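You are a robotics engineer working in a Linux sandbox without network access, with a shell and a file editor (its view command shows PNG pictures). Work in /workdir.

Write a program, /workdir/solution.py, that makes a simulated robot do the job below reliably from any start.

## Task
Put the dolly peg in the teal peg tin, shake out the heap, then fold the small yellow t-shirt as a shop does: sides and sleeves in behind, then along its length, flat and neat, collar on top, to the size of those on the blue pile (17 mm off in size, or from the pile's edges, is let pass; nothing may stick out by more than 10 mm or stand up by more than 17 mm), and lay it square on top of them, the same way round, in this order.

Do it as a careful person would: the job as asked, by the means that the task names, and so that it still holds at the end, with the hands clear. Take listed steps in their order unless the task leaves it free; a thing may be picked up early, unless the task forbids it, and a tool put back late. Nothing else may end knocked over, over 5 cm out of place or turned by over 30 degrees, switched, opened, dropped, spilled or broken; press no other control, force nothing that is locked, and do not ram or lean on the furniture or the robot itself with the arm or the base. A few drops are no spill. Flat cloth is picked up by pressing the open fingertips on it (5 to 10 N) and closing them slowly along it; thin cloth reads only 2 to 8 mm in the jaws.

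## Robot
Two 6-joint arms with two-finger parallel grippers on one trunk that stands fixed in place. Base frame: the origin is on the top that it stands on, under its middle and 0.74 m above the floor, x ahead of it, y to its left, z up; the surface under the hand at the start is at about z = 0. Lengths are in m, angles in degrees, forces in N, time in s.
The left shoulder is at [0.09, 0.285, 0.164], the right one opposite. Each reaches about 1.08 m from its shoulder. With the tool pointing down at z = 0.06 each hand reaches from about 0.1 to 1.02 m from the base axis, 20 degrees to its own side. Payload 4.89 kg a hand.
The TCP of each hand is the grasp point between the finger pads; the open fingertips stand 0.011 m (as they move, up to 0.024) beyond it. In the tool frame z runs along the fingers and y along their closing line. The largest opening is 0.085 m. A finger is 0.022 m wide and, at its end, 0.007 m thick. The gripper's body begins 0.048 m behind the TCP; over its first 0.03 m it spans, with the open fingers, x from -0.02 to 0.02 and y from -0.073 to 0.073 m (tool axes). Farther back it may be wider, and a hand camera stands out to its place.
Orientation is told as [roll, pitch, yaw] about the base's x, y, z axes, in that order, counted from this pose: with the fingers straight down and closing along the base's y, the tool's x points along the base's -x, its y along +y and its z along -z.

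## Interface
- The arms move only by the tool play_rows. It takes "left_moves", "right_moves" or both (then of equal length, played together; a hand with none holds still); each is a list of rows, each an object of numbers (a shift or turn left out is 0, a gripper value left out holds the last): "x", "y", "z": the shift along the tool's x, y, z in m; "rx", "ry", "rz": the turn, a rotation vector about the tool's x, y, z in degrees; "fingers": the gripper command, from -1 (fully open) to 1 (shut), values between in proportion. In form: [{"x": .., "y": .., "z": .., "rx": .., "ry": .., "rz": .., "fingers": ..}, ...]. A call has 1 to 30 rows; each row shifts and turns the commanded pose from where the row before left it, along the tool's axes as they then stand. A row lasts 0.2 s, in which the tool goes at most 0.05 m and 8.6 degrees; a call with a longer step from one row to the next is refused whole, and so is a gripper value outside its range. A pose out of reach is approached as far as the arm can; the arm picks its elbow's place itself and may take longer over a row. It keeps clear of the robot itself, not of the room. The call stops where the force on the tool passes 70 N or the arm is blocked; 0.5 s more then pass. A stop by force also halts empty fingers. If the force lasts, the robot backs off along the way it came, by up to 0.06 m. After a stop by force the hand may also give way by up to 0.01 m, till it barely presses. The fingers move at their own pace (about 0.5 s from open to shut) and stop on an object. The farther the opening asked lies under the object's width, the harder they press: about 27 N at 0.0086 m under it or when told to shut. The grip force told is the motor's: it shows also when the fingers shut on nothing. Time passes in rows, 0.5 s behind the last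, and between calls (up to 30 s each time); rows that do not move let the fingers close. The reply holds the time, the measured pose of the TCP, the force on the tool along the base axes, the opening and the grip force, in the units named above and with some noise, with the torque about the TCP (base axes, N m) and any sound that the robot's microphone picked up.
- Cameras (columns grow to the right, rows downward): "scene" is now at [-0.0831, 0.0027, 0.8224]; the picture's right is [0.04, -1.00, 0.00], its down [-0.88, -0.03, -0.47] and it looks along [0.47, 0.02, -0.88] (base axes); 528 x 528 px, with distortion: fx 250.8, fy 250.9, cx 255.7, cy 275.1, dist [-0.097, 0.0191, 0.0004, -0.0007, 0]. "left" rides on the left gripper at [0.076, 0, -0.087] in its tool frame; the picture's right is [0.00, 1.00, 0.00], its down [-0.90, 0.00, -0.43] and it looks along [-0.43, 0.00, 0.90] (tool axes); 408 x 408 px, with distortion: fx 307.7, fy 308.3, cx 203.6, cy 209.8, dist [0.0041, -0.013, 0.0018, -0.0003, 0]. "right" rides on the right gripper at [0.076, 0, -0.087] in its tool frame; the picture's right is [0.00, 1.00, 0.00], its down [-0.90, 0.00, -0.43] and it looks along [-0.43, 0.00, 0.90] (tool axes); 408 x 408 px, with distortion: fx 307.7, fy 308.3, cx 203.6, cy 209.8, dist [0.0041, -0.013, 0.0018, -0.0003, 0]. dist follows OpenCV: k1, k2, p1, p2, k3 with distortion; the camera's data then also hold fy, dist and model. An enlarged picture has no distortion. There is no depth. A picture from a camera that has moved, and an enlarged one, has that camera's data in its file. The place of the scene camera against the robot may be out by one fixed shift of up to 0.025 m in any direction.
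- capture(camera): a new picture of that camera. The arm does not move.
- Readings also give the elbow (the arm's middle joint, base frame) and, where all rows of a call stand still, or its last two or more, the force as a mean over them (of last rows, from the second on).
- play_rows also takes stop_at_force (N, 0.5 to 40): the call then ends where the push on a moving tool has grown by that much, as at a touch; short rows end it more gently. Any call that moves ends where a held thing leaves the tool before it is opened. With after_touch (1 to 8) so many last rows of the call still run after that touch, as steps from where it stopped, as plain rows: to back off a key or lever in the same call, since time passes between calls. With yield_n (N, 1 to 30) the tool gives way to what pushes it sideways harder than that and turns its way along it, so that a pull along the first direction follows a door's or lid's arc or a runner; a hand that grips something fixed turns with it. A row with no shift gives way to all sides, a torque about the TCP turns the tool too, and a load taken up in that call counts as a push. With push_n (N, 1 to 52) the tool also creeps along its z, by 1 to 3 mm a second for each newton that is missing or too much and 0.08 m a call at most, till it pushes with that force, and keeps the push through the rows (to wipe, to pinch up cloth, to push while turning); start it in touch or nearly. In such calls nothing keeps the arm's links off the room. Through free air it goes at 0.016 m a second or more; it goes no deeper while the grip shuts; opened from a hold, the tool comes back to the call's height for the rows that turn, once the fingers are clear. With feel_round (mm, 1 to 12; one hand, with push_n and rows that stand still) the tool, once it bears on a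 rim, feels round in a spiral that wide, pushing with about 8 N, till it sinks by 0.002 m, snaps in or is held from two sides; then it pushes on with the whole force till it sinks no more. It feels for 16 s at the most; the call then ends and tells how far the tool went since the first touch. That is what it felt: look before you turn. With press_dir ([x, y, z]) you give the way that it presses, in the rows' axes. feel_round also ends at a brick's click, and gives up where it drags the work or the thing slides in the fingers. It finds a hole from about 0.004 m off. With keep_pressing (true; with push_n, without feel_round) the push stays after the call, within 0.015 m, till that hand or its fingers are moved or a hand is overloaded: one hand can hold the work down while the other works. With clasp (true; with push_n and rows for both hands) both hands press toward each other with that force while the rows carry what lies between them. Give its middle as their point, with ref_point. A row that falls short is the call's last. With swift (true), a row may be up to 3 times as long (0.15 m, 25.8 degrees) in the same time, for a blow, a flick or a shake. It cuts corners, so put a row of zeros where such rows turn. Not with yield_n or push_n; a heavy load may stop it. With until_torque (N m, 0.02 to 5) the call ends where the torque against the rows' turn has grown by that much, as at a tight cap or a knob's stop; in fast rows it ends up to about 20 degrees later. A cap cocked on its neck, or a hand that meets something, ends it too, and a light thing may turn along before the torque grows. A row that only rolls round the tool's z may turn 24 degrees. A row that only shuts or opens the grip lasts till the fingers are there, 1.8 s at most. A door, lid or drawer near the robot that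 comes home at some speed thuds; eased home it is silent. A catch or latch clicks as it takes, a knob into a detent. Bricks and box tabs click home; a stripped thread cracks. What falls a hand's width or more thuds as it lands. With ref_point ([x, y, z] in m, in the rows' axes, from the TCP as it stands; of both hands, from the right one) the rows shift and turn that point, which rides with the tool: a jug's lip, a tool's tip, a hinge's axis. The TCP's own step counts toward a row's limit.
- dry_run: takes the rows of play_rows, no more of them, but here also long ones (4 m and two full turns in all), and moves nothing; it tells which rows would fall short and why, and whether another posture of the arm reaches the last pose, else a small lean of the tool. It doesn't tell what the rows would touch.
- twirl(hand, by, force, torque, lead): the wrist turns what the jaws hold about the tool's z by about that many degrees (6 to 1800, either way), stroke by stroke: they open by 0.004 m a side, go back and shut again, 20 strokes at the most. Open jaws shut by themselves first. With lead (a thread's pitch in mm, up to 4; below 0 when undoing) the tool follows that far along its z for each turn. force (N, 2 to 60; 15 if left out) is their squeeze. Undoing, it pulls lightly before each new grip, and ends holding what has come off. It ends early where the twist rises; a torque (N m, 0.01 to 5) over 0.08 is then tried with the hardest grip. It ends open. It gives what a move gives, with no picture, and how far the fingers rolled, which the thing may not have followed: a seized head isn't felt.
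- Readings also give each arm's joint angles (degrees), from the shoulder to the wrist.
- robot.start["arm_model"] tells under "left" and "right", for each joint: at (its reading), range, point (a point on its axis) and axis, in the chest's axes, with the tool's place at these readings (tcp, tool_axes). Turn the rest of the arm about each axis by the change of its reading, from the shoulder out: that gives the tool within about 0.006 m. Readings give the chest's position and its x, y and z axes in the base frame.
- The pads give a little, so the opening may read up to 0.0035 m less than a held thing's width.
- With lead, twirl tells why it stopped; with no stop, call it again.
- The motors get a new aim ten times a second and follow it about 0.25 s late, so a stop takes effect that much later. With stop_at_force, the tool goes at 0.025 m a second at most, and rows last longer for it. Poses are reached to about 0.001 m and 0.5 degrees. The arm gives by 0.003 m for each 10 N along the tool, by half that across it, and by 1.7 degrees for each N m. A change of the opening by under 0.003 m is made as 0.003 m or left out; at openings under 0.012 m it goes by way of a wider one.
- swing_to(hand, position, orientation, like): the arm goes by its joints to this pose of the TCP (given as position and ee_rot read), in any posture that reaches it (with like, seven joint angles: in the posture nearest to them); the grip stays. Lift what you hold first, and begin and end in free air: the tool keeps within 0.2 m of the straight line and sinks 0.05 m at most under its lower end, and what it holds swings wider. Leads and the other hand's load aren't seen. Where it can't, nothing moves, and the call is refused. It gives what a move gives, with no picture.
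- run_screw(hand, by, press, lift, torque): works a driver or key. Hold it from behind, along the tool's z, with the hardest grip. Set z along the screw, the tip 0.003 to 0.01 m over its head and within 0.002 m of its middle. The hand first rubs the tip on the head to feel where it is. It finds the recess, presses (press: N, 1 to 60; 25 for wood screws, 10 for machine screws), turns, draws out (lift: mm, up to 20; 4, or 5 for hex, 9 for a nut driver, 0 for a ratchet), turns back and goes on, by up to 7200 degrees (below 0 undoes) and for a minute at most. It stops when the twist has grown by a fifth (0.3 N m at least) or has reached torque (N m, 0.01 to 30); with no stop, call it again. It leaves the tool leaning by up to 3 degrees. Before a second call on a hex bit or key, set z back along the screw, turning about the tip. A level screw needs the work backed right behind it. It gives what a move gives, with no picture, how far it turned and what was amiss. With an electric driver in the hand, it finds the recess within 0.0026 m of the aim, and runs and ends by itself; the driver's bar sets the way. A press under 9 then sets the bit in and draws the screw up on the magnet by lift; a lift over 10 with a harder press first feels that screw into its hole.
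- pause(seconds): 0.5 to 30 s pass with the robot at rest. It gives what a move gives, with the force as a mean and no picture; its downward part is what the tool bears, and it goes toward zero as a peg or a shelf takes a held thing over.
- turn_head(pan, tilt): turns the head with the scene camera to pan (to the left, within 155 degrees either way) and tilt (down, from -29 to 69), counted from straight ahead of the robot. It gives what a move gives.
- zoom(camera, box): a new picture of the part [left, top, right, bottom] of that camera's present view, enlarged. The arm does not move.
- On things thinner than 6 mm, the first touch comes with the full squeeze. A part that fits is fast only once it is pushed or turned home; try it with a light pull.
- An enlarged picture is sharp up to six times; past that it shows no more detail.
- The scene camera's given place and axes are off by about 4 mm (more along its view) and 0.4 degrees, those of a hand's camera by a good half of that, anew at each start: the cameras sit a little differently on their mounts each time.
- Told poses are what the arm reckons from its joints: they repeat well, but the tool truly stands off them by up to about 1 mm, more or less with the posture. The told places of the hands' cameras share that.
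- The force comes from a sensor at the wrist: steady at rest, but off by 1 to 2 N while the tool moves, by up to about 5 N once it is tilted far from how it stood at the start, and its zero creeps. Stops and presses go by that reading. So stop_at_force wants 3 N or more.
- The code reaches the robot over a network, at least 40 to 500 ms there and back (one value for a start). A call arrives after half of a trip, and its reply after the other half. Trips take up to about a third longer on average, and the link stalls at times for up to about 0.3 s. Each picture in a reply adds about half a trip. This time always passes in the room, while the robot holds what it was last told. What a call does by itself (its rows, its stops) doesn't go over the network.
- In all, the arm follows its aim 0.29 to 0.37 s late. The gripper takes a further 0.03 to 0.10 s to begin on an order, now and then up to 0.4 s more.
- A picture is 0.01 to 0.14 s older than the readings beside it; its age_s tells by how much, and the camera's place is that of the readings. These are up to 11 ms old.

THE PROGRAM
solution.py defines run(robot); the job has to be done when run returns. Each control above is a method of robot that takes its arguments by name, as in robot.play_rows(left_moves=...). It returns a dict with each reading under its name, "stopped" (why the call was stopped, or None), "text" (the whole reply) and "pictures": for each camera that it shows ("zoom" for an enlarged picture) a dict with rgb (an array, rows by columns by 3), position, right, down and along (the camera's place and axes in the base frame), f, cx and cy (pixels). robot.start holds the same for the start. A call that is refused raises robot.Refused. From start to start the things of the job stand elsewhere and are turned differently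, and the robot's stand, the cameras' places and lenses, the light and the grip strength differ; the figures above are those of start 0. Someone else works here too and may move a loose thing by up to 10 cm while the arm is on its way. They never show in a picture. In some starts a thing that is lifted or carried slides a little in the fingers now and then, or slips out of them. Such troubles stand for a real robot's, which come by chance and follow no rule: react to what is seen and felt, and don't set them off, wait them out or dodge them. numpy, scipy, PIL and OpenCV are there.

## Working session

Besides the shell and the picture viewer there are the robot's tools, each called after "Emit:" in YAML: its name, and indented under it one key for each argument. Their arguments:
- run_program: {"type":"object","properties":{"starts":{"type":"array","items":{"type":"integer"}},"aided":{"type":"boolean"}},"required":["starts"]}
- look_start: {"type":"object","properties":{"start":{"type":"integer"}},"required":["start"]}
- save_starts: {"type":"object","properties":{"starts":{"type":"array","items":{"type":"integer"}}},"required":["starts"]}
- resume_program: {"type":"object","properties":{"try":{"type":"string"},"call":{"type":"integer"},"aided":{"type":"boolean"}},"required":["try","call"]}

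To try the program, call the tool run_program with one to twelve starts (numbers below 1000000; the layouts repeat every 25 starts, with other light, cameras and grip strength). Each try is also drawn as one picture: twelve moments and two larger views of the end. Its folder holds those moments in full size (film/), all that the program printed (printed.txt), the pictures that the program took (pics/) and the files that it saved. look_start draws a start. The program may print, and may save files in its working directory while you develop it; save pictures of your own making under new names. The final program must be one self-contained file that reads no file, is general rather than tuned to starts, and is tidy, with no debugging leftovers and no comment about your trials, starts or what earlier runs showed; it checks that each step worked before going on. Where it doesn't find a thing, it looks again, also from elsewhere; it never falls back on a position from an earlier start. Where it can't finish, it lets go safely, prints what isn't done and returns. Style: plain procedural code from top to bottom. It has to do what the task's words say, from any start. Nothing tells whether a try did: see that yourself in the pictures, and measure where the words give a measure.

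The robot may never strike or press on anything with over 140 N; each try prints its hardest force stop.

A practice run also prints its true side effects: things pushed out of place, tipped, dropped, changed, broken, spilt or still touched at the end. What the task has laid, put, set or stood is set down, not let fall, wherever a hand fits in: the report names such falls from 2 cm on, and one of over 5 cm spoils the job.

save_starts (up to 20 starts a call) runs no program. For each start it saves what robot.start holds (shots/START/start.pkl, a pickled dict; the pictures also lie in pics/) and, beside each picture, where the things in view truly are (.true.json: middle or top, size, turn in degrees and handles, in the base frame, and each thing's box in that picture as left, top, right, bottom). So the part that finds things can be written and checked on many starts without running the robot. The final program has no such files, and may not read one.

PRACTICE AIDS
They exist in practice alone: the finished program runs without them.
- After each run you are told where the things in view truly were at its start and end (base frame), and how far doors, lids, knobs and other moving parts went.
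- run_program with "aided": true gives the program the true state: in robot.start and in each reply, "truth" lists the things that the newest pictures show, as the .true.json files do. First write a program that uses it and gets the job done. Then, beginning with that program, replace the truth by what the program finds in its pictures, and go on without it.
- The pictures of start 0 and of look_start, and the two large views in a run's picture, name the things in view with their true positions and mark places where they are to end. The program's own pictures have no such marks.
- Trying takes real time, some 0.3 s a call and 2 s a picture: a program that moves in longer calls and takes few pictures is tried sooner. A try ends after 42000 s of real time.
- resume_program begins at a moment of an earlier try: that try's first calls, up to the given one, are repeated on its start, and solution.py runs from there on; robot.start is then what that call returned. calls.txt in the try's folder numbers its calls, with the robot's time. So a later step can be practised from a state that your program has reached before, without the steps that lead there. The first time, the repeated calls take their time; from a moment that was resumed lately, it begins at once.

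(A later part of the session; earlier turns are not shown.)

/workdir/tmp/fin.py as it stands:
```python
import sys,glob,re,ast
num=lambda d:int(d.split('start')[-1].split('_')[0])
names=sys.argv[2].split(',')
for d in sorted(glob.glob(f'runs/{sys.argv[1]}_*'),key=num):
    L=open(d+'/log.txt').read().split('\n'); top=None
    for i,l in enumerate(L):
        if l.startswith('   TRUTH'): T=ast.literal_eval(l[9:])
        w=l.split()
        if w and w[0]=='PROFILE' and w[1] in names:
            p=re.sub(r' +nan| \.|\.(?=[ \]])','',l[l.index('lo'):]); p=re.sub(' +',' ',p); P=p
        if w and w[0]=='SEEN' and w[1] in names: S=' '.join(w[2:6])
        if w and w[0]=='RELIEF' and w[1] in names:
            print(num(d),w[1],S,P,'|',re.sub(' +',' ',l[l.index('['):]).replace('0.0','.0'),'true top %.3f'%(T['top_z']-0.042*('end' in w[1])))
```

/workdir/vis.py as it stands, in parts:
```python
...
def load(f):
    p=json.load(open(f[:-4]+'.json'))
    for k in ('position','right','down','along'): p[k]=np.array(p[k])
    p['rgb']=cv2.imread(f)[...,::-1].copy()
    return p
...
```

```bash
cd /workdir && python3 vm.py 027 '(once|strip|packet)H|^z.*(once|strip)\.' 0.6 13 15 16 18 19 20 21 22 23; python3 tmp/fin.py 027 once,strip | cut -c1-250
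```

```text
(2160, 1252, 3)
13 once score 0.85 misfit 0.021 lo [ -80 -93 -91 -92 -94 -93 -93 -94 -95 -101] hi [145 198 236 208 151 153 154 153 150 147] v -1.0 434.0 | [.003 .006 .014 .02 .051] known 0.95 true top 0.022
13 strip score 0.91 misfit 0.008 lo [-93 -94 -94 -93 -92 -91 -92 -92 -91 -94] hi [91 90 89 91 93 94 95 94 92 90] v 0.0 436.0 | [.004 .013 .018 .022 .062] known 0.94 true top 0.025
14 once score 0.78 misfit 0.028 lo [-72 -93 -93 -93 -92 -92 -92 -92 -91 -96] hi [147 201 239 212 151 149 148 146 145 145] v -4.0 442.0 | [.002 .006 .015 .059 .07 ] known 0.95 true top 0.022
15 once score 0.89 misfit 0.011 lo [-142 -195 -236 -214 -188 -151 -150 -148 -148 -146] hi [101 98 91 88 88 88 90 91 91 94] v -1.0 439.0 | [0. .004 .014 .017 .067] known 0.95 true top 0.021
15 strip score 0.90 misfit 0.016 lo [-93 -93 -93 -93 -95 -95 -93 -92 -89 -85] hi [97 96 95 91 88 87 89 90 90 94] v -1.0 444.0 | [.004 .011 .016 .019 .058] known 0.94 true top 0.022
16 once score 0.84 misfit 0.021 lo [-154 -206 -242 -217 -157 -154 -152 -151 -149 -147] hi [102 97 95 94 95 95 93 92 94 98] v -4.0 449.0 | [.004 .007 .016 .019 .023] known 0.95 true top 0.019
16 strip score 0.82 misfit 0.014 lo [-92 -93 -93 -91 -91 -91 -89 -89 -88 -87] hi [93 97 93 89 86 88 85 83 84 87] v -7.0 442.0 | [.007 .016 .025 .03 .055] known 0.95 true top 0.029
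17 once score 0.81 misfit 0.022 lo [-79 -95 -94 -94 -95 -96 -96 -95 -96 -99] hi [154 207 239 215 157 155 153 152 151 149] v -2.0 443.0 | [.006 .009 .018 .021 .063] known 0.94 true top 0.025
17 once score 0.85 misfit 0.014 lo [-89 -94 -94 -93 -94 -96 -97 -97 -96 -98] hi [150 197 233 213 154 154 154 155 155 153] v -4.0 439.0 | [.003 .008 .015 .018 .07 ] known 0.94 true top 0.019
17 strip score 0.91 misfit 0.010 lo [-96 -99 -97 -96 -95 -92 -91 -92 -92 -91] hi [96 95 95 95 97 96 94 92 90 87] v -5.0 435.0 | [.007 .015 .025 .033 .07 ] known 0.94 true top 0.030
18 once score 0.69 misfit 0.026 lo [ -96 -93 -90 -90 -89 -94 -100 -104 -110 -118] hi [135 193 227 202 137 134 132 131 129 128] v -3.0 444.0 | [-.001 .004 .015 .063 .07 ] known 0.95 true top 0.024
18 strip score 0.78 misfit 0.017 lo [-98 -95 -92 -89 -84 -84 -87 -89 -92 -98] hi [93 92 94 94 96 96 94 90 89 86] v 1.0 435.0 | [.002 .011 .017 .021 .052] known 0.94 true top 0.023
19 once score 0.84 misfit 0.018 lo [-149 -204 -239 -215 -154 -152 -149 -149 -149 -143] hi [ 99 97 94 91 90 90 90 92 95 100] v -4.0 439.0 | [.004 .009 .021 .024 .065] known 0.95 true top 0.020
19 strip score 0.87 misfit 0.010 lo [-91 -93 -92 -92 -91 -92 -92 -92 -92 -88] hi [96 95 93 89 87 87 87 90 93 97] v -6.0 437.0 | [.008 .018 .023 .025 .07 ] known 0.94 true top 0.023
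20 once score 0.72 misfit 0.017 lo [-89 -94 -88 -87 -84 -87 -91 -92 -92 -94] hi [138 198 227 203 144 143 143 144 144 145] v -3.0 444.0 | [.004 .008 .017 .056 .07 ] known 0.95 true top 0.023
20 strip score 0.80 misfit 0.015 lo [-100 -95 -91 -88 -86 -90 -92 -92 -93 -95] hi [95 93 93 92 94 96 96 92 90 88] v -2.0 441.0 | [.005 .012 .019 .022 .065] known 0.94 true top 0.023
21 once score 0.80 misfit 0.025 lo [-76 -94 -94 -92 -92 -92 -92 -92 -93 -95] hi [148 203 237 211 151 150 149 150 148 146] v -6.0 439.0 | [.003 .008 .017 .021 .07 ] known 0.95 true top 0.018
21 strip score 0.91 misfit 0.011 lo [-96 -94 -93 -92 -91 -90 -90 -90 -89 -92] hi [95 93 93 93 93 91 91 91 89 87] v -5.0 434.0 | [.007 .014 .02 .023 .058] known 0.95 true top 0.024
22 once score 0.76 misfit 0.027 lo [-72 -91 -92 -94 -95 -96 -95 -96 -96 -98] hi [153 212 236 213 154 153 151 152 152 152] v -4.0 439.0 | [.002 .006 .016 .06 .07 ] known 0.95 true top 0.022
22 strip score 0.89 misfit 0.010 lo [-94 -94 -92 -93 -94 -93 -91 -90 -89 -90] hi [94 94 94 93 95 93 91 91 89 86] v -5.0 434.0 | [.004 .012 .018 .021 .058] known 0.95 true top 0.023
23 once score 0.86 misfit 0.017 lo [-147 -202 -235 -213 -156 -155 -154 -152 -150 -150] hi [ 97 97 94 91 90 91 92 96 98 101] v -3.0 445.0 | [.007 .011 .022 .026 .057] known 0.95 true top 0.021
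23 strip score 0.88 misfit 0.015 lo [-89 -91 -91 -92 -94 -95 -95 -94 -91 -87] hi [94 97 93 89 88 87 87 91 94 97] v -3.0 443.0 | [.007 .016 .022 .026 .057] known 0.95 true top 0.025
```

View /workdir/tmp/a.png

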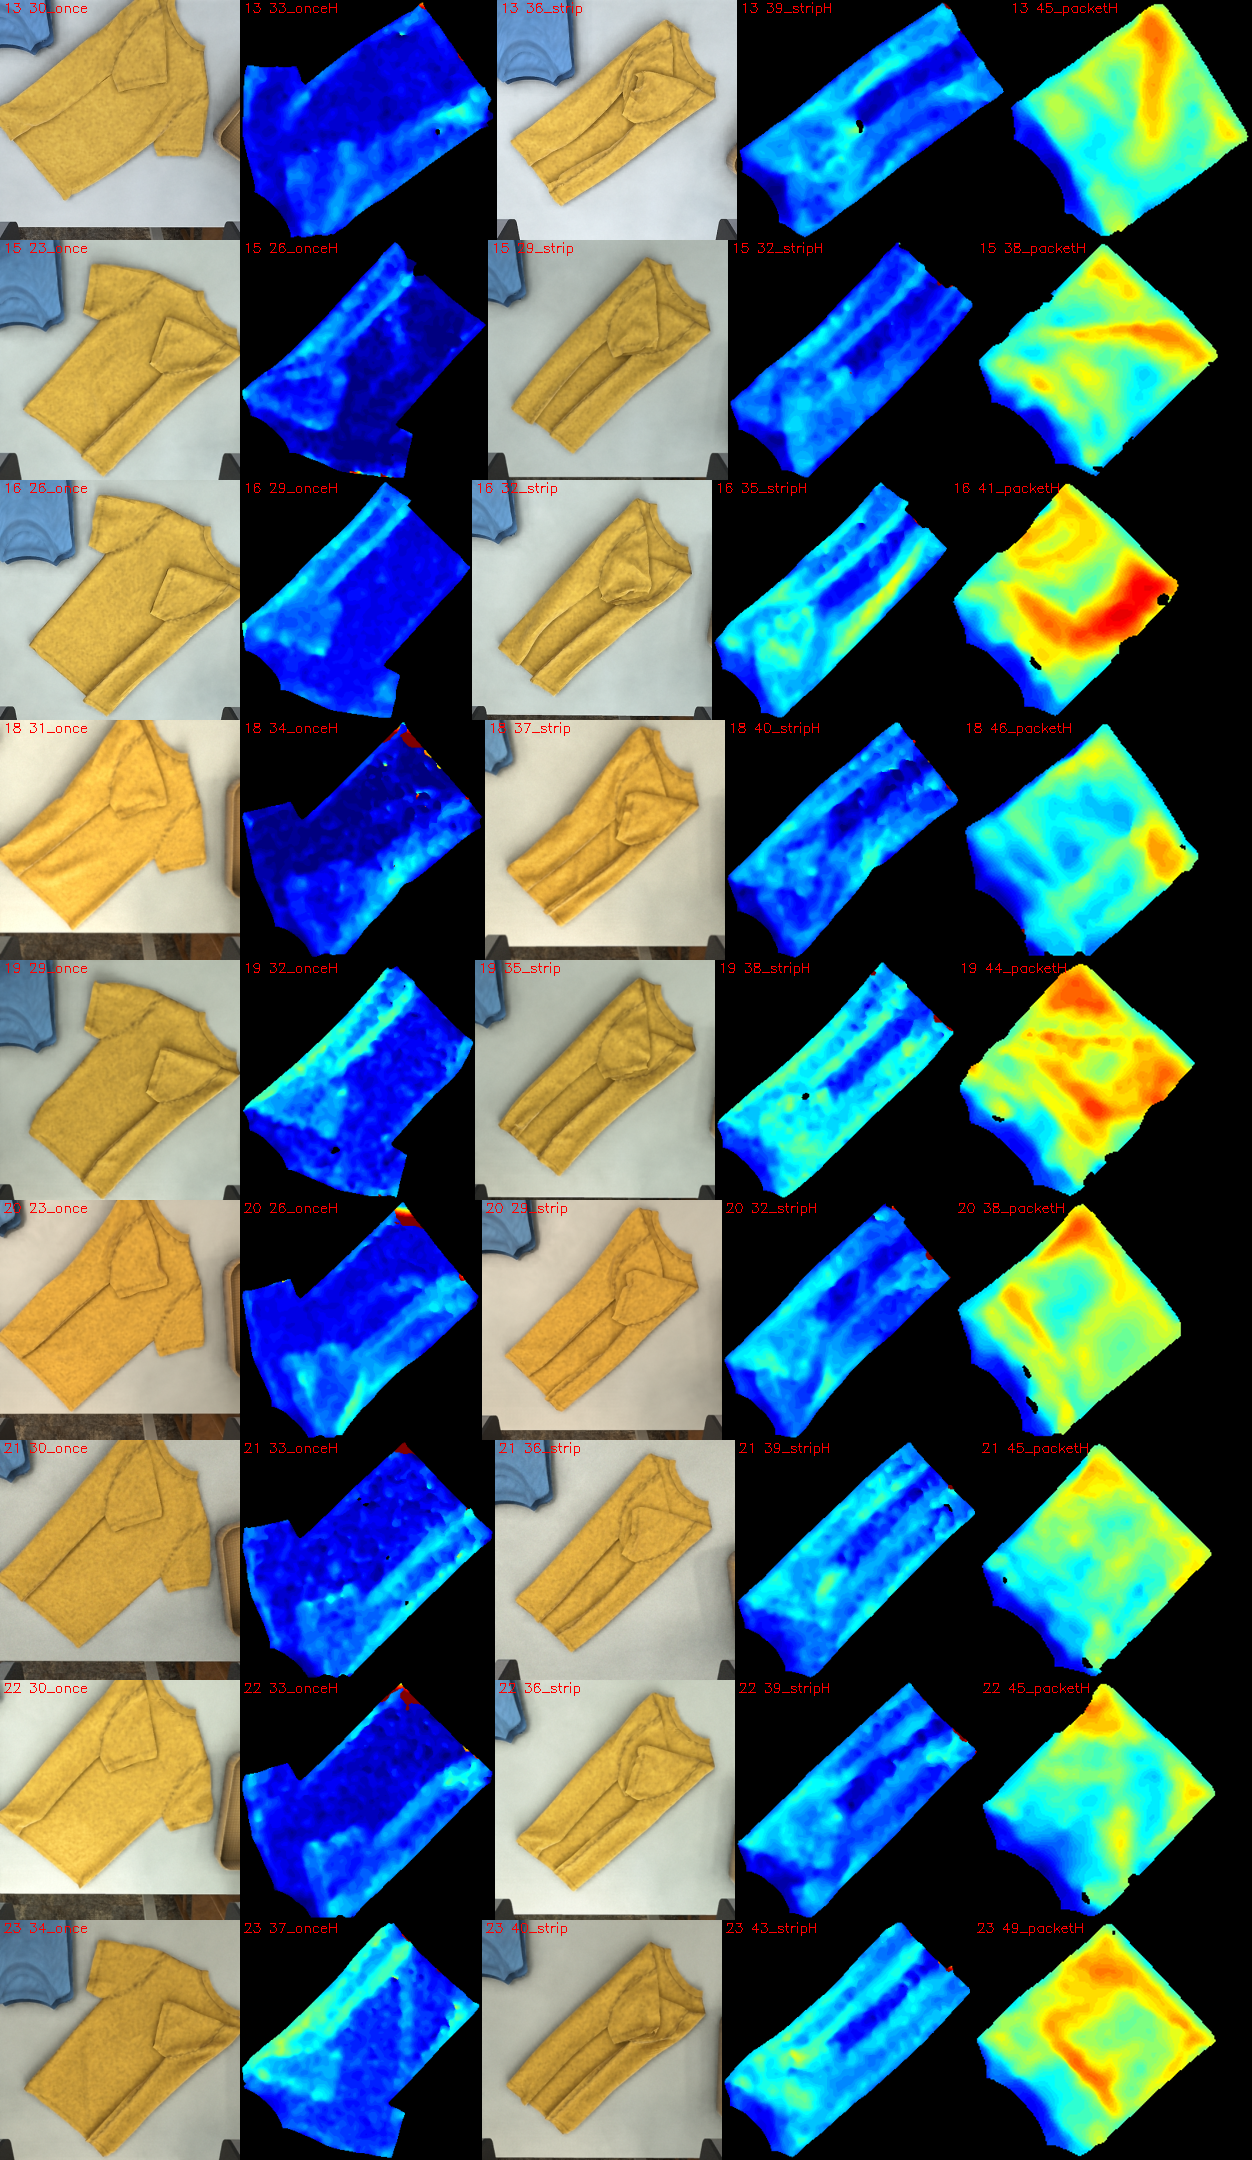

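```bash
cd /workdir && grep -v "dry:" runs/027_start12/log.txt | grep -v TRUTH | head -30 | cut -c1-260; grep "dry:" runs/027_start12/log.txt | cut -c1-150 | sed -E 's/[0-9.]+/N/g' | sort | uniq -c | sort -rn | head; echo; grep -B8 -A3 "passed its limit" runs/027_start14/log.txt | grep -v TRUTH | cut -c1-330
```

```text
key 12 1798444376.142091
{'w3': 0.034, 'curl': 0, 'w4': 0.046, 'early': 0.004, 'pitch': 0.7, 'pat': True, 'cap': 300}
  t=2.9 l [0.4194, 0.4799, 0.2723] [0, 0, 0] w=0.0852 F=[0.6, -0.3, 0.4] r [0.1627, -0.1307, 0.2886] [0, 25, 0] w=0.0852 F=[0.5, -1.1, -0.8] 
   tin [ 2.30000e-02 -2.40000e-01  2.61096e+02] 0.91
PLAN 22 0.012 [0.034, -0.101, 0.005, -19.654, -20.718, 7.399, 0.036] [0.024, -0.228, 0.009, 81.096, -3.405, -21.735, 0.0]
  t=5.4 l [0.4199, 0.4796, 0.2733] [0, 0, 0] w=0.0852 F=[0.4, -0.2, 0.1] r [0.0423, -0.1033, 0.1271] [0, 22, -20] w=0.0360 F=[1.0, -0.9, 0.1] 
hover (array([ 0.02280882, -0.0964853 ,  0.008     ]), 160.34617614746094) (array([ 0.02383839, -0.09794074,  0.008     ]), 159.86370086669922)
  t=6.7 r [0.0432, -0.1044, 0.0715] [0, 22, -20] w=0.0360 F=[0.6, -0.9, 0.3] 
  t=9.2 r [0.0433, -0.1047, 0.026] [0, 22, -20] w=0.0360 F=[0.9, -1.3, -0.2] 
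  t=10.3 r [0.046, -0.1044, 0.0324] [0, 22, -19] w=0.0000 F=[6.0, -5.4, 21.1] 
TROUBLE the peg is not in the fingers
  t=12.6 l [0.4199, 0.4811, 0.2731] [0, 0, 0] w=0.0852 F=[0.5, -0.4, 0.0] r [0.1602, -0.1306, 0.282] [0, 25, 0] w=0.0852 F=[0.3, -1.0, -0.8] 
   tin [ 2.3000e-02 -2.4000e-01  2.6093e+02] 0.92
TROUBLE the hand cannot reach the peg and the tin
  t=17.3 l [0.42, 0.48, 0.2723] [0, 0, 0] w=0.0852 F=[0.1, 0.1, 0.3] r [0.1625, -0.1296, 0.2897] [0, 25, 0] w=0.0852 F=[0.2, -1.4, -0.4] 
   tin [ 2.2000e-02 -2.4000e-01  8.0983e+01] 0.91
TROUBLE the hand cannot reach the peg and the tin
  t=22.1 l [0.4198, 0.48, 0.2732] [0, 0, 0] w=0.0852 F=[-0.2, -0.1, 0.1] r [0.1622, -0.1304, 0.2886] [0, 25, 0] w=0.0852 F=[0.0, -1.1, -0.2] 
   tin [ 2.2000e-02 -2.4000e-01  8.1086e+01] 0.92
TROUBLE the hand cannot reach the peg and the tin
  t=26.8 l [0.4198, 0.4799, 0.2732] [0, 0, 0] w=0.0852 F=[-0.1, 0.0, 0.1] r [0.1632, -0.1297, 0.2897] [0, 25, 0] w=0.0852 F=[0.8, -1.5, -1.1] 
   tin [ 2.2000e-02 -2.4000e-01  2.6099e+02] 0.91
TROUBLE the hand cannot reach the peg and the tin
  t=31.6 l [0.421, 0.4799, 0.2732] [0, 0, 0] w=0.0852 F=[0.2, -0.4, -0.3] r [0.1623, -0.1298, 0.2887] [0, 25, 0] w=0.0852 F=[0.6, -0.6, -0.3] 
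   tin [ 2.2000e-02 -2.4000e-01  8.1004e+01] 0.92
TROUBLE the hand cannot reach the peg and the tin
  t=36.5 l [0.4199, 0.48, 0.273] [0, 0, 0] w=0.0852 F=[0.5, -0.3, -0.4] r [0.1633, -0.1307, 0.2886] [0, 25, 0] w=0.0852 F=[0.8, -0.4, -0.5] 
   tin [ 2.30000e-02 -2.40000e-01  2.61066e+02] 0.91
TROUBLE the hand cannot reach the peg and the tin
FAILED the peg is not in the tin
    118    dry: right hand would fall short: row N (row N: the arm would meet the robot's body; short by N m and N degrees; no clear posture reaches the
    102    dry: right hand would fall short: row N, N (row N: the arm would meet the robot's body; short by N m and N degrees; no clear posture reaches
     12    dry: right hand would fall short: row N, N (row N: the arm would meet the robot's body; short by N m and N degrees; no clear posture reaches 
      6    dry: right hand would fall short: row N, N, N (row N: the arm would meet the robot's body; short by N m and N degrees; no clear posture reach
      2    dry: right hand would fall short: row N (row N: the arm would meet the robot's body; short by N m and N degrees; no clear posture reaches the 
      2    dry: every row is in reach

  t=250.7 l [0.4234, 0.2374, 0.5308] [0, 1, 0] w=0.0851 F=[0.2, -0.3, 0.1] r [0.4201, -0.4795, 0.2732] [0, 0, 0] w=0.0851 F=[0.4, 1.0, -0.3] 
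RELIEF once [0.002 0.006 0.015 0.059 0.07 ] known 0.95
WIDTHS [0.24  0.24  0.239 0.238 0.237 0.237 0.235 0.241]
== second
spots [[0.239, 0.118], [0.144, 0.426]] goals [[-0.053, 0.118], [0.019, 0.426]]
   dry: every row is in reach
splay 0 heel 0
  t=256.7 l [0.5465, 0.2673, 0.034] [-6, 0, -46] w=0.0275 F=[0.2, -0.1, 0.1] r [0.6941, -0.0223, 0.0303] [6, 0, 135] w=0.0285 F=[0.6, 0.6, -0.3] stopped in row 20 (left hand): the force on the tool passed its limit at 70 N (the readings are from after the stop); the commanded pose is now the measured one stops so far: 1, the har
FAILED stopped in row 20 (left hand): the force on the tool passed its limit at 70 N (the readings are from after the stop); the commanded pose is now the measured one
  t=261.4 l [0.3232, -0.0004, 0.5482] [0, -3, 0] w=0.0851 F=[0.3, 0.3, 0.0] r [0.4194, -0.48, 0.2738] [0, 0, 0] w=0.0851 F=[0.5, 0.8, 0.1]  stops so far: 1, the hardest at 70 N
FIT [0.297, 0.186, 134.098] score 0.58 area 0.1097 1 {'neck': 0.95, 'hem': 0.69, 'shoulder': 0.82, 'sleeve': 0.86, 'flank': 0.96}
--
== first -1
places [(np.float64(0.021), [0.31, 0.22, 135.0]), (np.float64(0.018), [0.33, 0.22, 125.0]), (np.float64(0.016), [0.26, 0.22, 145.0]), (np.float64(0.009), [0.37, 0.22, 115.0]), (np.float64(0.001), [0.42, 0.23, 105.0])]
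   dry: every row is in reach
  t=329.8 l [0.3859, 0.1978, 0.0306] [0, 0, -80] w=0.0464 F=[0.0, -0.2, 0.5] r [0.4508, -0.1801, 0.0311] [0, 0, 99] w=0.0464 F=[0.5, 0.6, 0.7]  stops so far: 1, the hardest at 70 N
  t=338.4 l [0.386, 0.1977, 0.0265] [0, 0, -80] w=0.0045 F=[0.8, 0.7, 6.0] r [0.4502, -0.1792, 0.0269] [0, 0, 99] w=0.0032 F=[-1.6, -0.2, 10.0]  stops so far: 1, the hardest at 70 N
  t=339.4 l [0.3846, 0.1979, 0.0327] [0, 0, -80] w=0.0045 F=[-0.1, 0.1, -0.2] r [0.448, -0.1803, 0.0319] [0, 0, 99] w=0.0032 F=[-0.1, 0.1, 0.2]  stops so far: 1, the hardest at 70 N
GRIP 0 0.0027 [('left', np.float64(0.046), 0.0045), ('right', np.float64(0.046), 0.0032)]
  t=342.8 l [0.334, 0.1358, 0.3675] [0, 0, -45] w=0.0045 F=[0.3, 0.1, -0.1] r [0.6043, -0.1358, 0.3684] [0, 0, 135] w=0.0032 F=[0.0, 0.4, 0.0]  stops so far: 1, the hardest at 70 N
  t=347.8 l [0.3923, 0.2543, 0.0374] [-25, 0, -45] w=0.0040 F=[0.7, 0.4, 0.6] r [0.6673, -0.0197, 0.0378] [25, 0, 135] w=0.0032 F=[0.4, -0.1, -0.4] stopped in row 19 (left hand): the force on the tool passed its limit at 70 N (the readings are from after the stop); the commanded pose is now the measured one stops so far: 2, the 
FAILED stopped in row 19 (left hand): the force on the tool passed its limit at 70 N (the readings are from after the stop); the commanded pose is now the measured one
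  t=349.6 l [0.3926, 0.254, 0.0384] [-24, 0, -45] w=0.0499 F=[0.0, -2.0, 3.2] r [0.6673, -0.0198, 0.0377] [25, 0, 135] w=0.0496 F=[0.8, -0.1, 0.3]  stops so far: 2, the hardest at 70 N
FAILED late
1798450375.5974836
```

View /workdir/runs/027_start14/film.png

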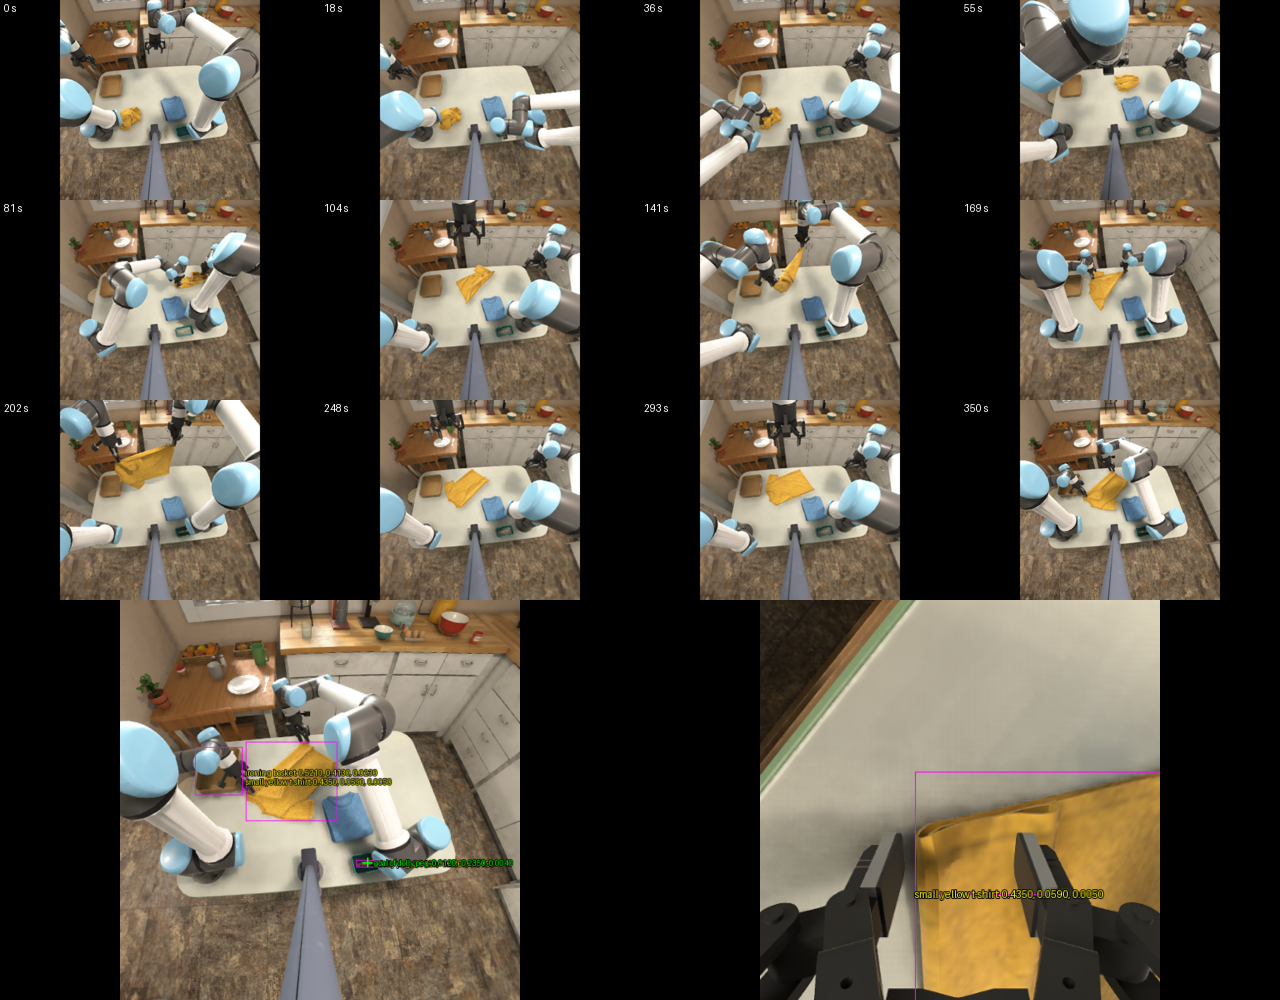

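```bash
cd /workdir && python3 - <<'E'
import json,glob,pickle
for k in range(25):
    T=json.load(open(f'shots/{k}/pics/000_scene.true.json'))['things']
    if k==0: print([ (t['name'],t.get('size'),t.get('foot_top_z')) for t in T])
    b=[t for t in T if 'basket' in t['name']]
    print(k,b[0]['centre'][:2],b[0]['yaw'],b[0]['size'],end=' | ')
E
echo; cat tmp/pl.py | head -50; python3 vm.py 027 '^v.*(once)\.' 0.8
```

```text
[('dolly peg', [0.099, 0.016, 0.016], [0.0, 0.016]), ('tin', [0.129, 0.069], None), ('small yellow t-shirt', None, None), ('ironing basket', [0.245, 0.205, 0.045], [0.0, 0.045]), ('folded blue t-shirt', [0.189, 0.229, 0.021], [0.021, 0.042]), ('folded blue t-shirt', [0.189, 0.229, 0.021], [-0.002, 0.022])]
0 [0.435, 0.408] -1.0 [0.245, 0.205, 0.045] | 1 [0.509, 0.389] -11.0 [0.245, 0.205, 0.045] | 2 [0.484, 0.385] -13.0 [0.245, 0.205, 0.045] | 3 [0.466, 0.421] 1.0 [0.245, 0.205, 0.045] | 4 [0.464, 0.404] 2.0 [0.245, 0.205, 0.045] | 5 [0.537, 0.415] 10.0 [0.245, 0.205, 0.045] | 6 [0.491, 0.396] -5.0 [0.245, 0.205, 0.045] | 7 [0.51, 0.43] -4.0 [0.245, 0.205, 0.045] | 8 [0.474, 0.381] -13.0 [0.245, 0.205, 0.045] | 9 [0.475, 0.408] -9.0 [0.245, 0.205, 0.045] | 10 [0.488, 0.42] 2.0 [0.245, 0.205, 0.045] | 11 [0.522, 0.419] -8.0 [0.245, 0.205, 0.045] | 12 [0.437, 0.431] 3.0 [0.245, 0.205, 0.045] | 13 [0.459, 0.384] -34.0 [0.245, 0.205, 0.045] | 14 [0.51, 0.394] 0.0 [0.245, 0.205, 0.045] | 15 [0.525, 0.413] 0.0 [0.245, 0.205, 0.045] | 16 [0.435, 0.413] -2.0 [0.245, 0.205, 0.045] | 17 [0.48, 0.371] -14.0 [0.245, 0.205, 0.045] | 18 [0.486, 0.405] 8.0 [0.245, 0.205, 0.045] | 19 [0.456, 0.385] -1.0 [0.245, 0.205, 0.045] | 20 [0.482, 0.402] 12.0 [0.245, 0.205, 0.045] | 21 [0.505, 0.38] 15.0 [0.245, 0.205, 0.045] | 22 [0.521, 0.396] 0.0 [0.245, 0.205, 0.045] |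 23 [0.492, 0.384] 6.0 [0.245, 0.205, 0.045] | 24 [0.429, 0.415] -7.0 [0.245, 0.205, 0.045] | 
import sys,os,glob,pickle; sys.path.insert(0,'/workdir'); os.chdir('/workdir')
import numpy as np, cv2, solution as S
from scipy import ndimage
def room_of(view,mask):
    bg, gr, light = S.ratios(view)
    bare = (np.abs(bg - 1) < 0.15) & (np.abs(gr - 1) < 0.1) & (light > 0.45)
    free = ndimage.binary_closing(bare | S.grown(mask, 6), iterations=2)
    return S.CELL*(ndimage.distance_transform_edt(free)-ndimage.distance_transform_edt(~free))
rooms={}
for d in glob.glob('runs/021_*')+glob.glob('runs/025_*'):
    f=sorted(glob.glob(d+'/d*_fit.pkl'))[0]; p=pickle.load(open(f,'rb'))['pic']; v=S.top_view(p)
    rooms[int(d.split('start')[1])]=room_of(v,S.shirt_mask(v)).astype('f4')
pickle.dump(rooms,open('tmp/rooms.pkl','wb'))
ims=[cv2.resize(np.clip(128+rooms[k]*1500,0,255).astype('u1')*(rooms[k]>0),None,fx=.34,fy=.34)[::-1,::-1] for k in sorted(rooms)]
cv2.imwrite('tmp/a.png',np.vstack([np.hstack(ims[i:i+6]) for i in range(0,24,6)]))
middles = np.stack(np.mgrid[0.36:0.62:0.005, -0.14:0.18:0.005], -1).reshape(-1, 2)
for held in (1,-1):
  pts=np.vstack([S.FOLDED_ONCE[held][0][::6], S.STRIP[0][::6] - [0, 0.03]])
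  for a in (105,115,125,135,145,155,165,180,195,205,215,225,235,245,255):
    out=[]
    for k in sorted(rooms):
        necks, frame = middles + S.LENGTH / 2 * S.heading(a), S.frame_of((0, 0, a))
        clear = S.value_at(rooms[k], necks[:, None] + pts @ frame).min(1)
        reach = np.linalg.norm(np.abs(necks[:, None] + S.STRIP[0][::6] @ frame) - [0.06, -0.42], axis=2).max(1)
        i=np.argmax(np.minimum(clear,0.015)-0.1*np.maximum(reach-0.77,0)); out.append((clear[i],reach[i],*necks[i]))
    o=np.array(out); print(held,a,'clear min %.3f q25 %.3f med %.3f'%(o[:,0].min(),*np.percentile(o[:,0],[25,50])),'reach med %.2f max %.2f'%(np.median(o[:,1]),o[:,1].max()),np.median(o[:,2:],0).round(2))
(960, 1840, 3)
```

View /workdir/runs/027_start12/film.png

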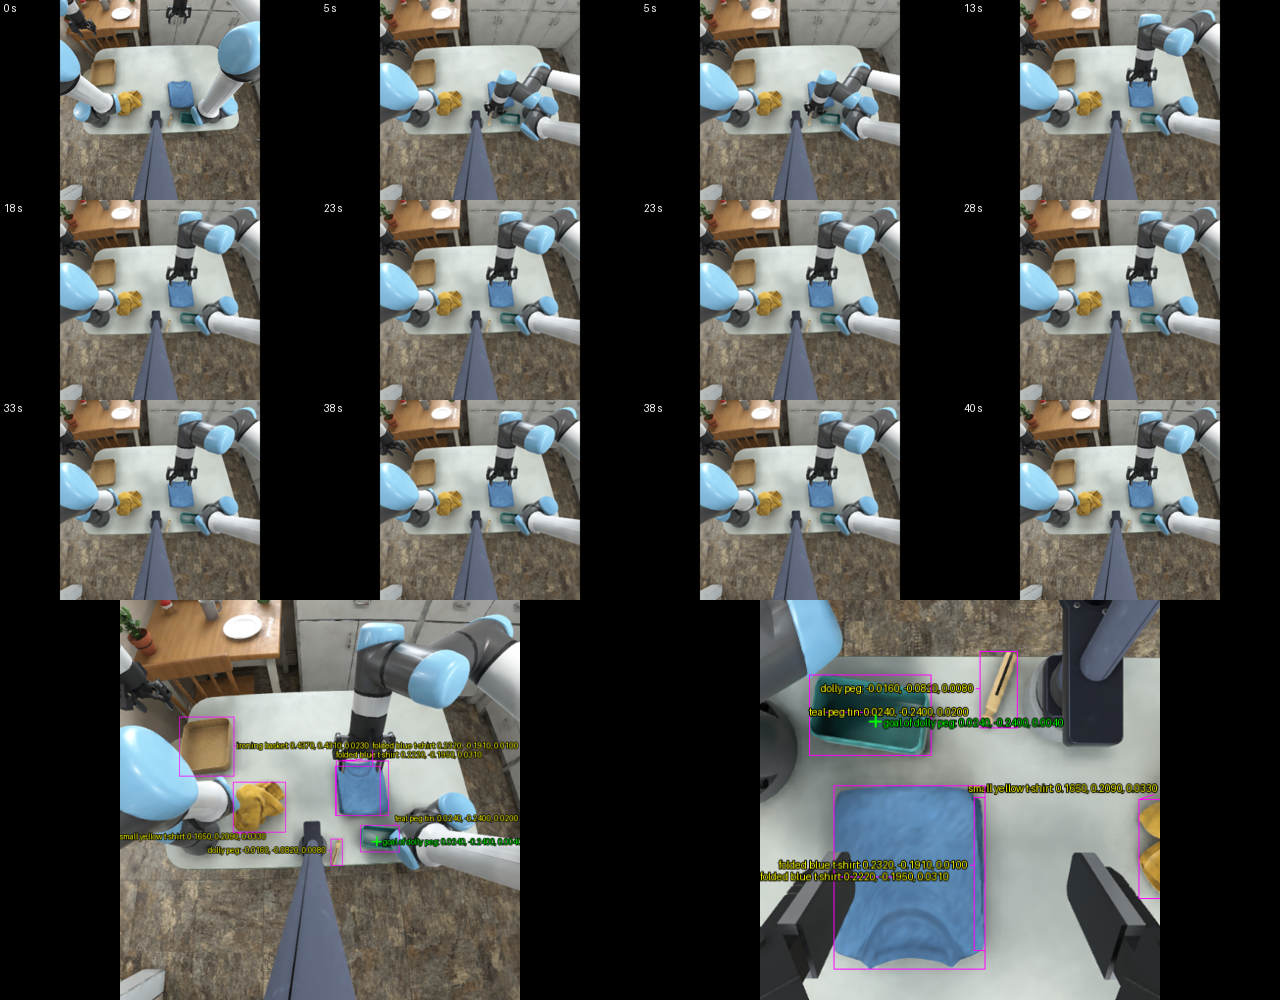

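```bash
cd /workdir && grep -l "peg is not in the fingers" runs/*/log.txt; for d in $(grep -l "peg is not in the fingers" runs/*/log.txt); do echo $d; grep -v "dry:\|TRUTH" $d | grep -B5 -A6 "peg is not in the fingers" | cut -c1-200 | head -14; done; echo; for d in runs/027_* runs/025_*; do grep -A3 "^hover" $d/log.txt | sed -n '4p' | cut -c1-110; done
```

```text
runs/025_start13/log.txt
runs/027_start12/log.txt
runs/025_start13/log.txt
  t=8.8 l [0.4199, 0.4799, 0.2732] [0, 0, 0] w=0.0853 F=[1.1, 0.2, -0.8] r [0.0366, -0.1135, 0.1276] [-11, 22, -32] w=0.0357 F=[0.2, 0.9, 1.1] 
hover (array([ 0.01595781, -0.10765807,  0.008     ]), 152.52556610107422) (array([ 0.01455   , -0.10664999,  0.008     ]), 153.43494415283203)
  t=10.5 r [0.034, -0.1127, 0.0712] [-11, 22, -32] w=0.0357 F=[0.1, 0.5, 1.2] 
  t=12.7 r [0.0347, -0.1122, 0.0453] [-11, 22, -32] w=0.0360 F=[0.3, 1.6, 1.9] stopped in row 1 (right hand): the force on the tool changed by as much as was asked; the commanded pose now lies on the 
  t=14.1 r [0.0347, -0.1122, 0.0452] [-11, 22, -32] w=0.0000 F=[-0.1, 0.8, 0.9] 
TROUBLE the peg is not in the fingers
  t=16.6 l [0.4199, 0.48, 0.2732] [0, 0, 0] w=0.0853 F=[1.3, 0.4, -0.4] r [0.1622, -0.1305, 0.2893] [0, 25, 0] w=0.0847 F=[-0.2, 1.4, 1.5] 
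   tin [ 5.00000e-03 -2.37000e-01  2.74043e+02] 0.91
PLAN 22 0.012 [0.056, -0.117, 0.005, -27.553, -19.505, 10.176, 0.036] [0.004, -0.225, 0.009, 94.043, 1.551, -21.945, 0.0]
  t=19.6 l [0.4199, 0.4798, 0.2732] [0, 0, 0] w=0.0853 F=[0.7, 0.4, -0.4] r [0.0639, -0.122, 0.1267] [0, 22, -28] w=0.0360 F=[0.5, 0.7, 1.0] 
hover (array([ 0.04537222, -0.11191159,  0.008     ]), 152.44718170166016) (array([ 0.04408439, -0.11065144,  0.008     ]), 152.81888961791992)
  t=21.3 r [0.0625, -0.1195, 0.071] [0, 22, -28] w=0.0360 F=[0.3, 0.8, 1.1] 
runs/027_start12/log.txt
  t=5.4 l [0.4199, 0.4796, 0.2733] [0, 0, 0] w=0.0852 F=[0.4, -0.2, 0.1] r [0.0423, -0.1033, 0.1271] [0, 22, -20] w=0.0360 F=[1.0, -0.9, 0.1] 
hover (array([ 0.02280882, -0.0964853 ,  0.008     ]), 160.34617614746094) (array([ 0.02383839, -0.09794074,  0.008     ]), 159.86370086669922)
  t=6.7 r [0.0432, -0.1044, 0.0715] [0, 22, -20] w=0.0360 F=[0.6, -0.9, 0.3] 
  t=9.2 r [0.0433, -0.1047, 0.026] [0, 22, -20] w=0.0360 F=[0.9, -1.3, -0.2] 
  t=10.3 r [0.046, -0.1044, 0.0324] [0, 22, -19] w=0.0000 F=[6.0, -5.4, 21.1] 
TROUBLE the peg is not in the fingers
  t=12.6 l [0.4199, 0.4811, 0.2731] [0, 0, 0] w=0.0852 F=[0.5, -0.4, 0.0] r [0.1602, -0.1306, 0.282] [0, 25, 0] w=0.0852 F=[0.3, -1.0, -0.8] 
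   tin [ 2.3000e-02 -2.4000e-01  2.6093e+02] 0.92
TROUBLE the hand cannot reach the peg and the tin
  t=17.3 l [0.42, 0.48, 0.2723] [0, 0, 0] w=0.0852 F=[0.1, 0.1, 0.3] r [0.1625, -0.1296, 0.2897] [0, 25, 0] w=0.0852 F=[0.2, -1.4, -0.4] 
   tin [ 2.2000e-02 -2.4000e-01  8.0983e+01] 0.91
TROUBLE the hand cannot reach the peg and the tin

  t=10.3 r [0.046, -0.1044, 0.0324] [0, 22, -19] w=0.0000 F=[6.0, -5.4, 21.1] 
  t=14.8 r [0.0348, -0.1127, 0.0293] [-11, 22, -32] w=0.0159 F=[-0.2, 0.7, 1.7] 
  t=11.5 r [0.0448, -0.0917, 0.0287] [11, 22, 0] w=0.0160 F=[0.7, 0.2, 0.0] 
  t=10.1 r [0.0417, -0.1197, 0.0264] [0, 22, -23] w=0.0161 F=[-1.1, -0.8, 4.9] 
  t=12.4 r [0.0277, -0.1106, 0.0281] [0, 22, -10] w=0.0160 F=[0.9, -2.3, 0.3] 
  t=11.3 r [0.0445, -0.0918, 0.0269] [0, 22, -24] w=0.0160 F=[-0.4, 0.2, -0.8] 
  t=14.2 r [0.0288, -0.1041, 0.0293] [11, 22, -1] w=0.0158 F=[0.0, 0.4, 0.5] 
  t=12.4 r [0.0471, -0.094, 0.0292] [11, 22, 0] w=0.0160 F=[-0.5, -0.8, 5.8] 
  t=10.7 r [0.0614, -0.1109, 0.0269] [0, 22, -4] w=0.0160 F=[0.6, 0.1, 0.9] 
  t=11.2 r [0.0374, -0.1081, 0.0274] [0, 22, 0] w=0.0160 F=[0.1, 0.1, -1.0] 
  t=21.3 r [0.0417, -0.093, 0.0263] [0, 32, -14] w=0.0160 F=[1.1, -1.2, 2.8] 
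  t=11.4 r [0.0354, -0.1007, 0.0271] [0, 22, -21] w=0.0160 F=[-0.2, -0.8, 0.7] 
  t=10.4 r [0.043, -0.105, 0.0267] [0, 22, -20] w=0.0160 F=[0.6, -1.6, 1.4] 
  t=14.1 r [0.0347, -0.1122, 0.0452] [-11, 22, -32] w=0.0000 F=[-0.1, 0.8, 0.9] 
  t=11.4 r [0.0447, -0.0924, 0.029] [11, 22, 0] w=0.0160 F=[1.0, 0.3, 0.4] 
  t=10.1 r [0.0411, -0.1195, 0.0267] [0, 22, -23] w=0.0161 F=[0.2, 1.2, 1.3] 
  t=12.4 r [0.0282, -0.1107, 0.0281] [0, 22, -10] w=0.0160 F=[1.0, -2.0, 0.3] 
  t=11.3 r [0.0443, -0.0916, 0.0271] [0, 22, -24] w=0.0160 F=[-0.4, 0.2, -0.6] 
  t=14.2 r [0.0286, -0.1043, 0.029] [11, 22, -2] w=0.0158 F=[-0.3, 0.7, 0.6] 
  t=12.3 r [0.0472, -0.0946, 0.0293] [10, 22, -2] w=0.0164 F=[-0.1, -4.0, 9.5] 
  t=10.6 r [0.0616, -0.1104, 0.0268] [0, 22, -4] w=0.0160 F=[0.5, -0.5, 4.8] 
  t=11.4 r [0.0372, -0.1082, 0.0271] [0, 22, 0] w=0.0160 F=[0.2, 0.8, 0.9] 
  t=20.8 r [0.042, -0.0927, 0.0265] [0, 32, -14] w=0.0160 F=[0.8, 1.3, 5.0] 
  t=11.4 r [0.0345, -0.1012, 0.0267] [0, 22, -21] w=0.0160 F=[-0.3, 0.5, 2.2] 
```

```bash
cd /workdir && python3 vm.py 027 '^v.*(fit|trail)' 0.48; for k in 13 14 18 19 21 22 23; do echo $k; grep "^FIT" runs/027_start$k/log.txt | cut -c1-150 | head -5; done
```

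```text
(2112, 1989, 3)
13
FIT [0.518, -0.347, 224.839] score 0.24 area 0.0340 0 {'neck': 0.04, 'hem': 0.0, 'shoulder': 0.94, 'sleeve': 0.8, 'flank': 0.17}
FIT [0.406, -0.227, 243.845] score 0.33 area 0.0977 0 {'neck': 0.0, 'hem': 0.96, 'shoulder': 0.0, 'sleeve': 0.26, 'flank': 0.89}
FIT [0.338, 0.046, 138.923] score 0.41 area 0.0751 1 {'neck': 0.64, 'hem': 0.0, 'shoulder': 0.88, 'sleeve': 0.91, 'flank': 0.36}
FIT [0.399, 0.181, 116.435] score 0.47 area 0.1093 1 {'neck': 0.65, 'hem': 0.0, 'shoulder': 0.98, 'sleeve': 0.88, 'flank': 0.1}
FIT [0.401, 0.187, 114.623] score 0.67 area 0.1295 1 {'neck': 0.73, 'hem': 0.97, 'shoulder': 0.95, 'sleeve': 0.93, 'flank': 0.93}
14
FIT [0.577, -0.296, 331.016] score 0.27 area 0.0412 0 {'neck': 0.51, 'hem': 0.0, 'shoulder': 0.0, 'sleeve': 0.0, 'flank': 0.0}
FIT [0.583, -0.294, 293.326] score 0.36 area 0.0847 0 {'neck': 0.05, 'hem': 0.72, 'shoulder': 0.0, 'sleeve': 0.0, 'flank': 0.0}
FIT [0.457, 0.23, 96.756] score 0.54 area 0.0924 1 {'neck': 0.55, 'hem': 0.14, 'shoulder': 0.87, 'sleeve': 0.85, 'flank': 0.94}
FIT [0.463, 0.242, 100.509] score 0.62 area 0.1272 -1 {'neck': 0.6, 'hem': 0.86, 'shoulder': 0.94, 'sleeve': 0.75, 'flank': 0.72}
FIT [0.391, 0.237, 111.146] score 0.71 area 0.1302 1 {'neck': 0.94, 'hem': 0.77, 'shoulder': 0.97, 'sleeve': 0.95, 'flank': 0.97}
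18
FIT [0.559, -0.042, 23.923] score 0.23 area 0.0333 0 {'neck': 0.22, 'hem': 0.0, 'shoulder': 0.7, 'sleeve': 0.73, 'flank': 0.0}
FIT [0.373, 0.132, 78.644] score 0.29 area 0.0480 0 {'neck': 0.33, 'hem': 0.0, 'shoulder': 0.96, 'sleeve': 0.57, 'flank': 0.0}
FIT [0.257, 0.071, 146.065] score 0.35 area 0.0630 0 {'neck': 0.29, 'hem': 0.5, 'shoulder': 0.54, 'sleeve': 0.84, 'flank': 0.74}
FIT [0.711, 0.065, 16.986] score 0.58 area 0.0919 -1 {'neck': 0.71, 'hem': 0.16, 'shoulder': 0.98, 'sleeve': 0.77, 'flank': 0.7}
FIT [0.383, 0.229, 111.407] score 0.64 area 0.1297 1 {'neck': 0.7, 'hem': 0.73, 'shoulder': 0.98, 'sleeve': 0.68, 'flank': 0.93}
19
FIT [0.466, -0.257, 221.811] score 0.30 area 0.0445 0 {'neck': 0.73, 'hem': 0.0, 'shoulder': 0.95, 'sleeve': 0.2, 'flank': 0.0}
FIT [0.66, 0.088, 19.45] score 0.32 area 0.0959 0 {'neck': 0.27, 'hem': 0.0, 'shoulder': 0.09, 'sleeve': 0.12, 'flank': 0.0}
FIT [0.475, 0.163, 95.029] score 0.56 area 0.0792 1 {'neck': 0.91, 'hem': 0.0, 'shoulder': 0.86, 'sleeve': 0.91, 'flank': 0.49}
FIT [0.385, 0.185, 112.663] score 0.54 area 0.1048 1 {'neck': 0.96, 'hem': 0.0, 'shoulder': 0.94, 'sleeve': 0.9, 'flank': 0.11}
FIT [0.42, 0.183, 107.964] score 0.68 area 0.1285 -1 {'neck': 0.96, 'hem': 0.96, 'shoulder': 0.95, 'sleeve': 0.82, 'flank': 0.83}
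21
FIT [0.404, -0.16, 191.165] score 0.26 area 0.0385 0 {'neck': 0.76, 'hem': 0.0, 'shoulder': 0.16, 'sleeve': 0.0, 'flank': 0.0}
FIT [0.722, -0.15, 316.367] score 0.26 area 0.0761 0 {'neck': 0.59, 'hem': 0.13, 'shoulder': 0.37, 'sleeve': 0.0, 'flank': 0.99}
FIT [0.458, 0.213, 97.111] score 0.61 area 0.1139 1 {'neck': 0.6, 'hem': 0.35, 'shoulder': 0.74, 'sleeve': 0.9, 'flank': 0.97}
FIT [0.468, 0.223, 99.021] score 0.63 area 0.1274 -1 {'neck': 0.66, 'hem': 0.9, 'shoulder': 0.97, 'sleeve': 0.76, 'flank': 0.69}
FIT [0.388, 0.195, 113.131] score 0.72 area 0.1306 1 {'neck': 0.93, 'hem': 0.86, 'shoulder': 0.92, 'sleeve': 0.93, 'flank': 0.95}
22
FIT [0.566, -0.304, 329.13] score 0.26 area 0.0382 0 {'neck': 0.38, 'hem': 0.0, 'shoulder': 0.0, 'sleeve': 0.0, 'flank': 0.0}
FIT [0.614, 0.076, 32.091] score 0.29 area 0.0769 0 {'neck': 0.74, 'hem': 0.0, 'shoulder': 0.37, 'sleeve': 0.39, 'flank': 0.0}
FIT [0.464, 0.225, 97.73] score 0.54 area 0.0965 1 {'neck': 0.67, 'hem': 0.12, 'shoulder': 0.67, 'sleeve': 0.92, 'flank': 0.88}
FIT [0.403, 0.212, 109.852] score 0.64 area 0.1328 -1 {'neck': 0.8, 'hem': 0.93, 'shoulder': 0.88, 'sleeve': 0.45, 'flank': 0.96}
FIT [0.392, 0.204, 112.042] score 0.71 area 0.1311 1 {'neck': 0.92, 'hem': 0.8, 'shoulder': 0.93, 'sleeve': 0.91, 'flank': 0.91}
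23
FIT [0.474, -0.259, 223.281] score 0.30 area 0.0437 0 {'neck': 0.7, 'hem': 0.0, 'shoulder': 0.94, 'sleeve': 0.24, 'flank': 0.0}
FIT [0.515, 0.265, 78.811] score 0.34 area 0.1040 0 {'neck': 0.59, 'hem': 0.0, 'shoulder': 0.93, 'sleeve': 0.66, 'flank': 0.2}
FIT [0.309, 0.086, 138.622] score 0.42 area 0.0761 1 {'neck': 0.58, 'hem': 0.15, 'shoulder': 0.88, 'sleeve': 0.82, 'flank': 0.92}
FIT [0.435, -0.258, 294.235] score 0.30 area 0.0703 0 {'neck': 0.51, 'hem': 0.0, 'shoulder': 0.0, 'sleeve': 0.0, 'flank': 0.0}
FIT [0.476, 0.229, 92.424] score 0.67 area 0.0983 1 {'neck': 0.9, 'hem': 0.04, 'shoulder': 0.9, 'sleeve': 0.92, 'flank': 0.84}
```

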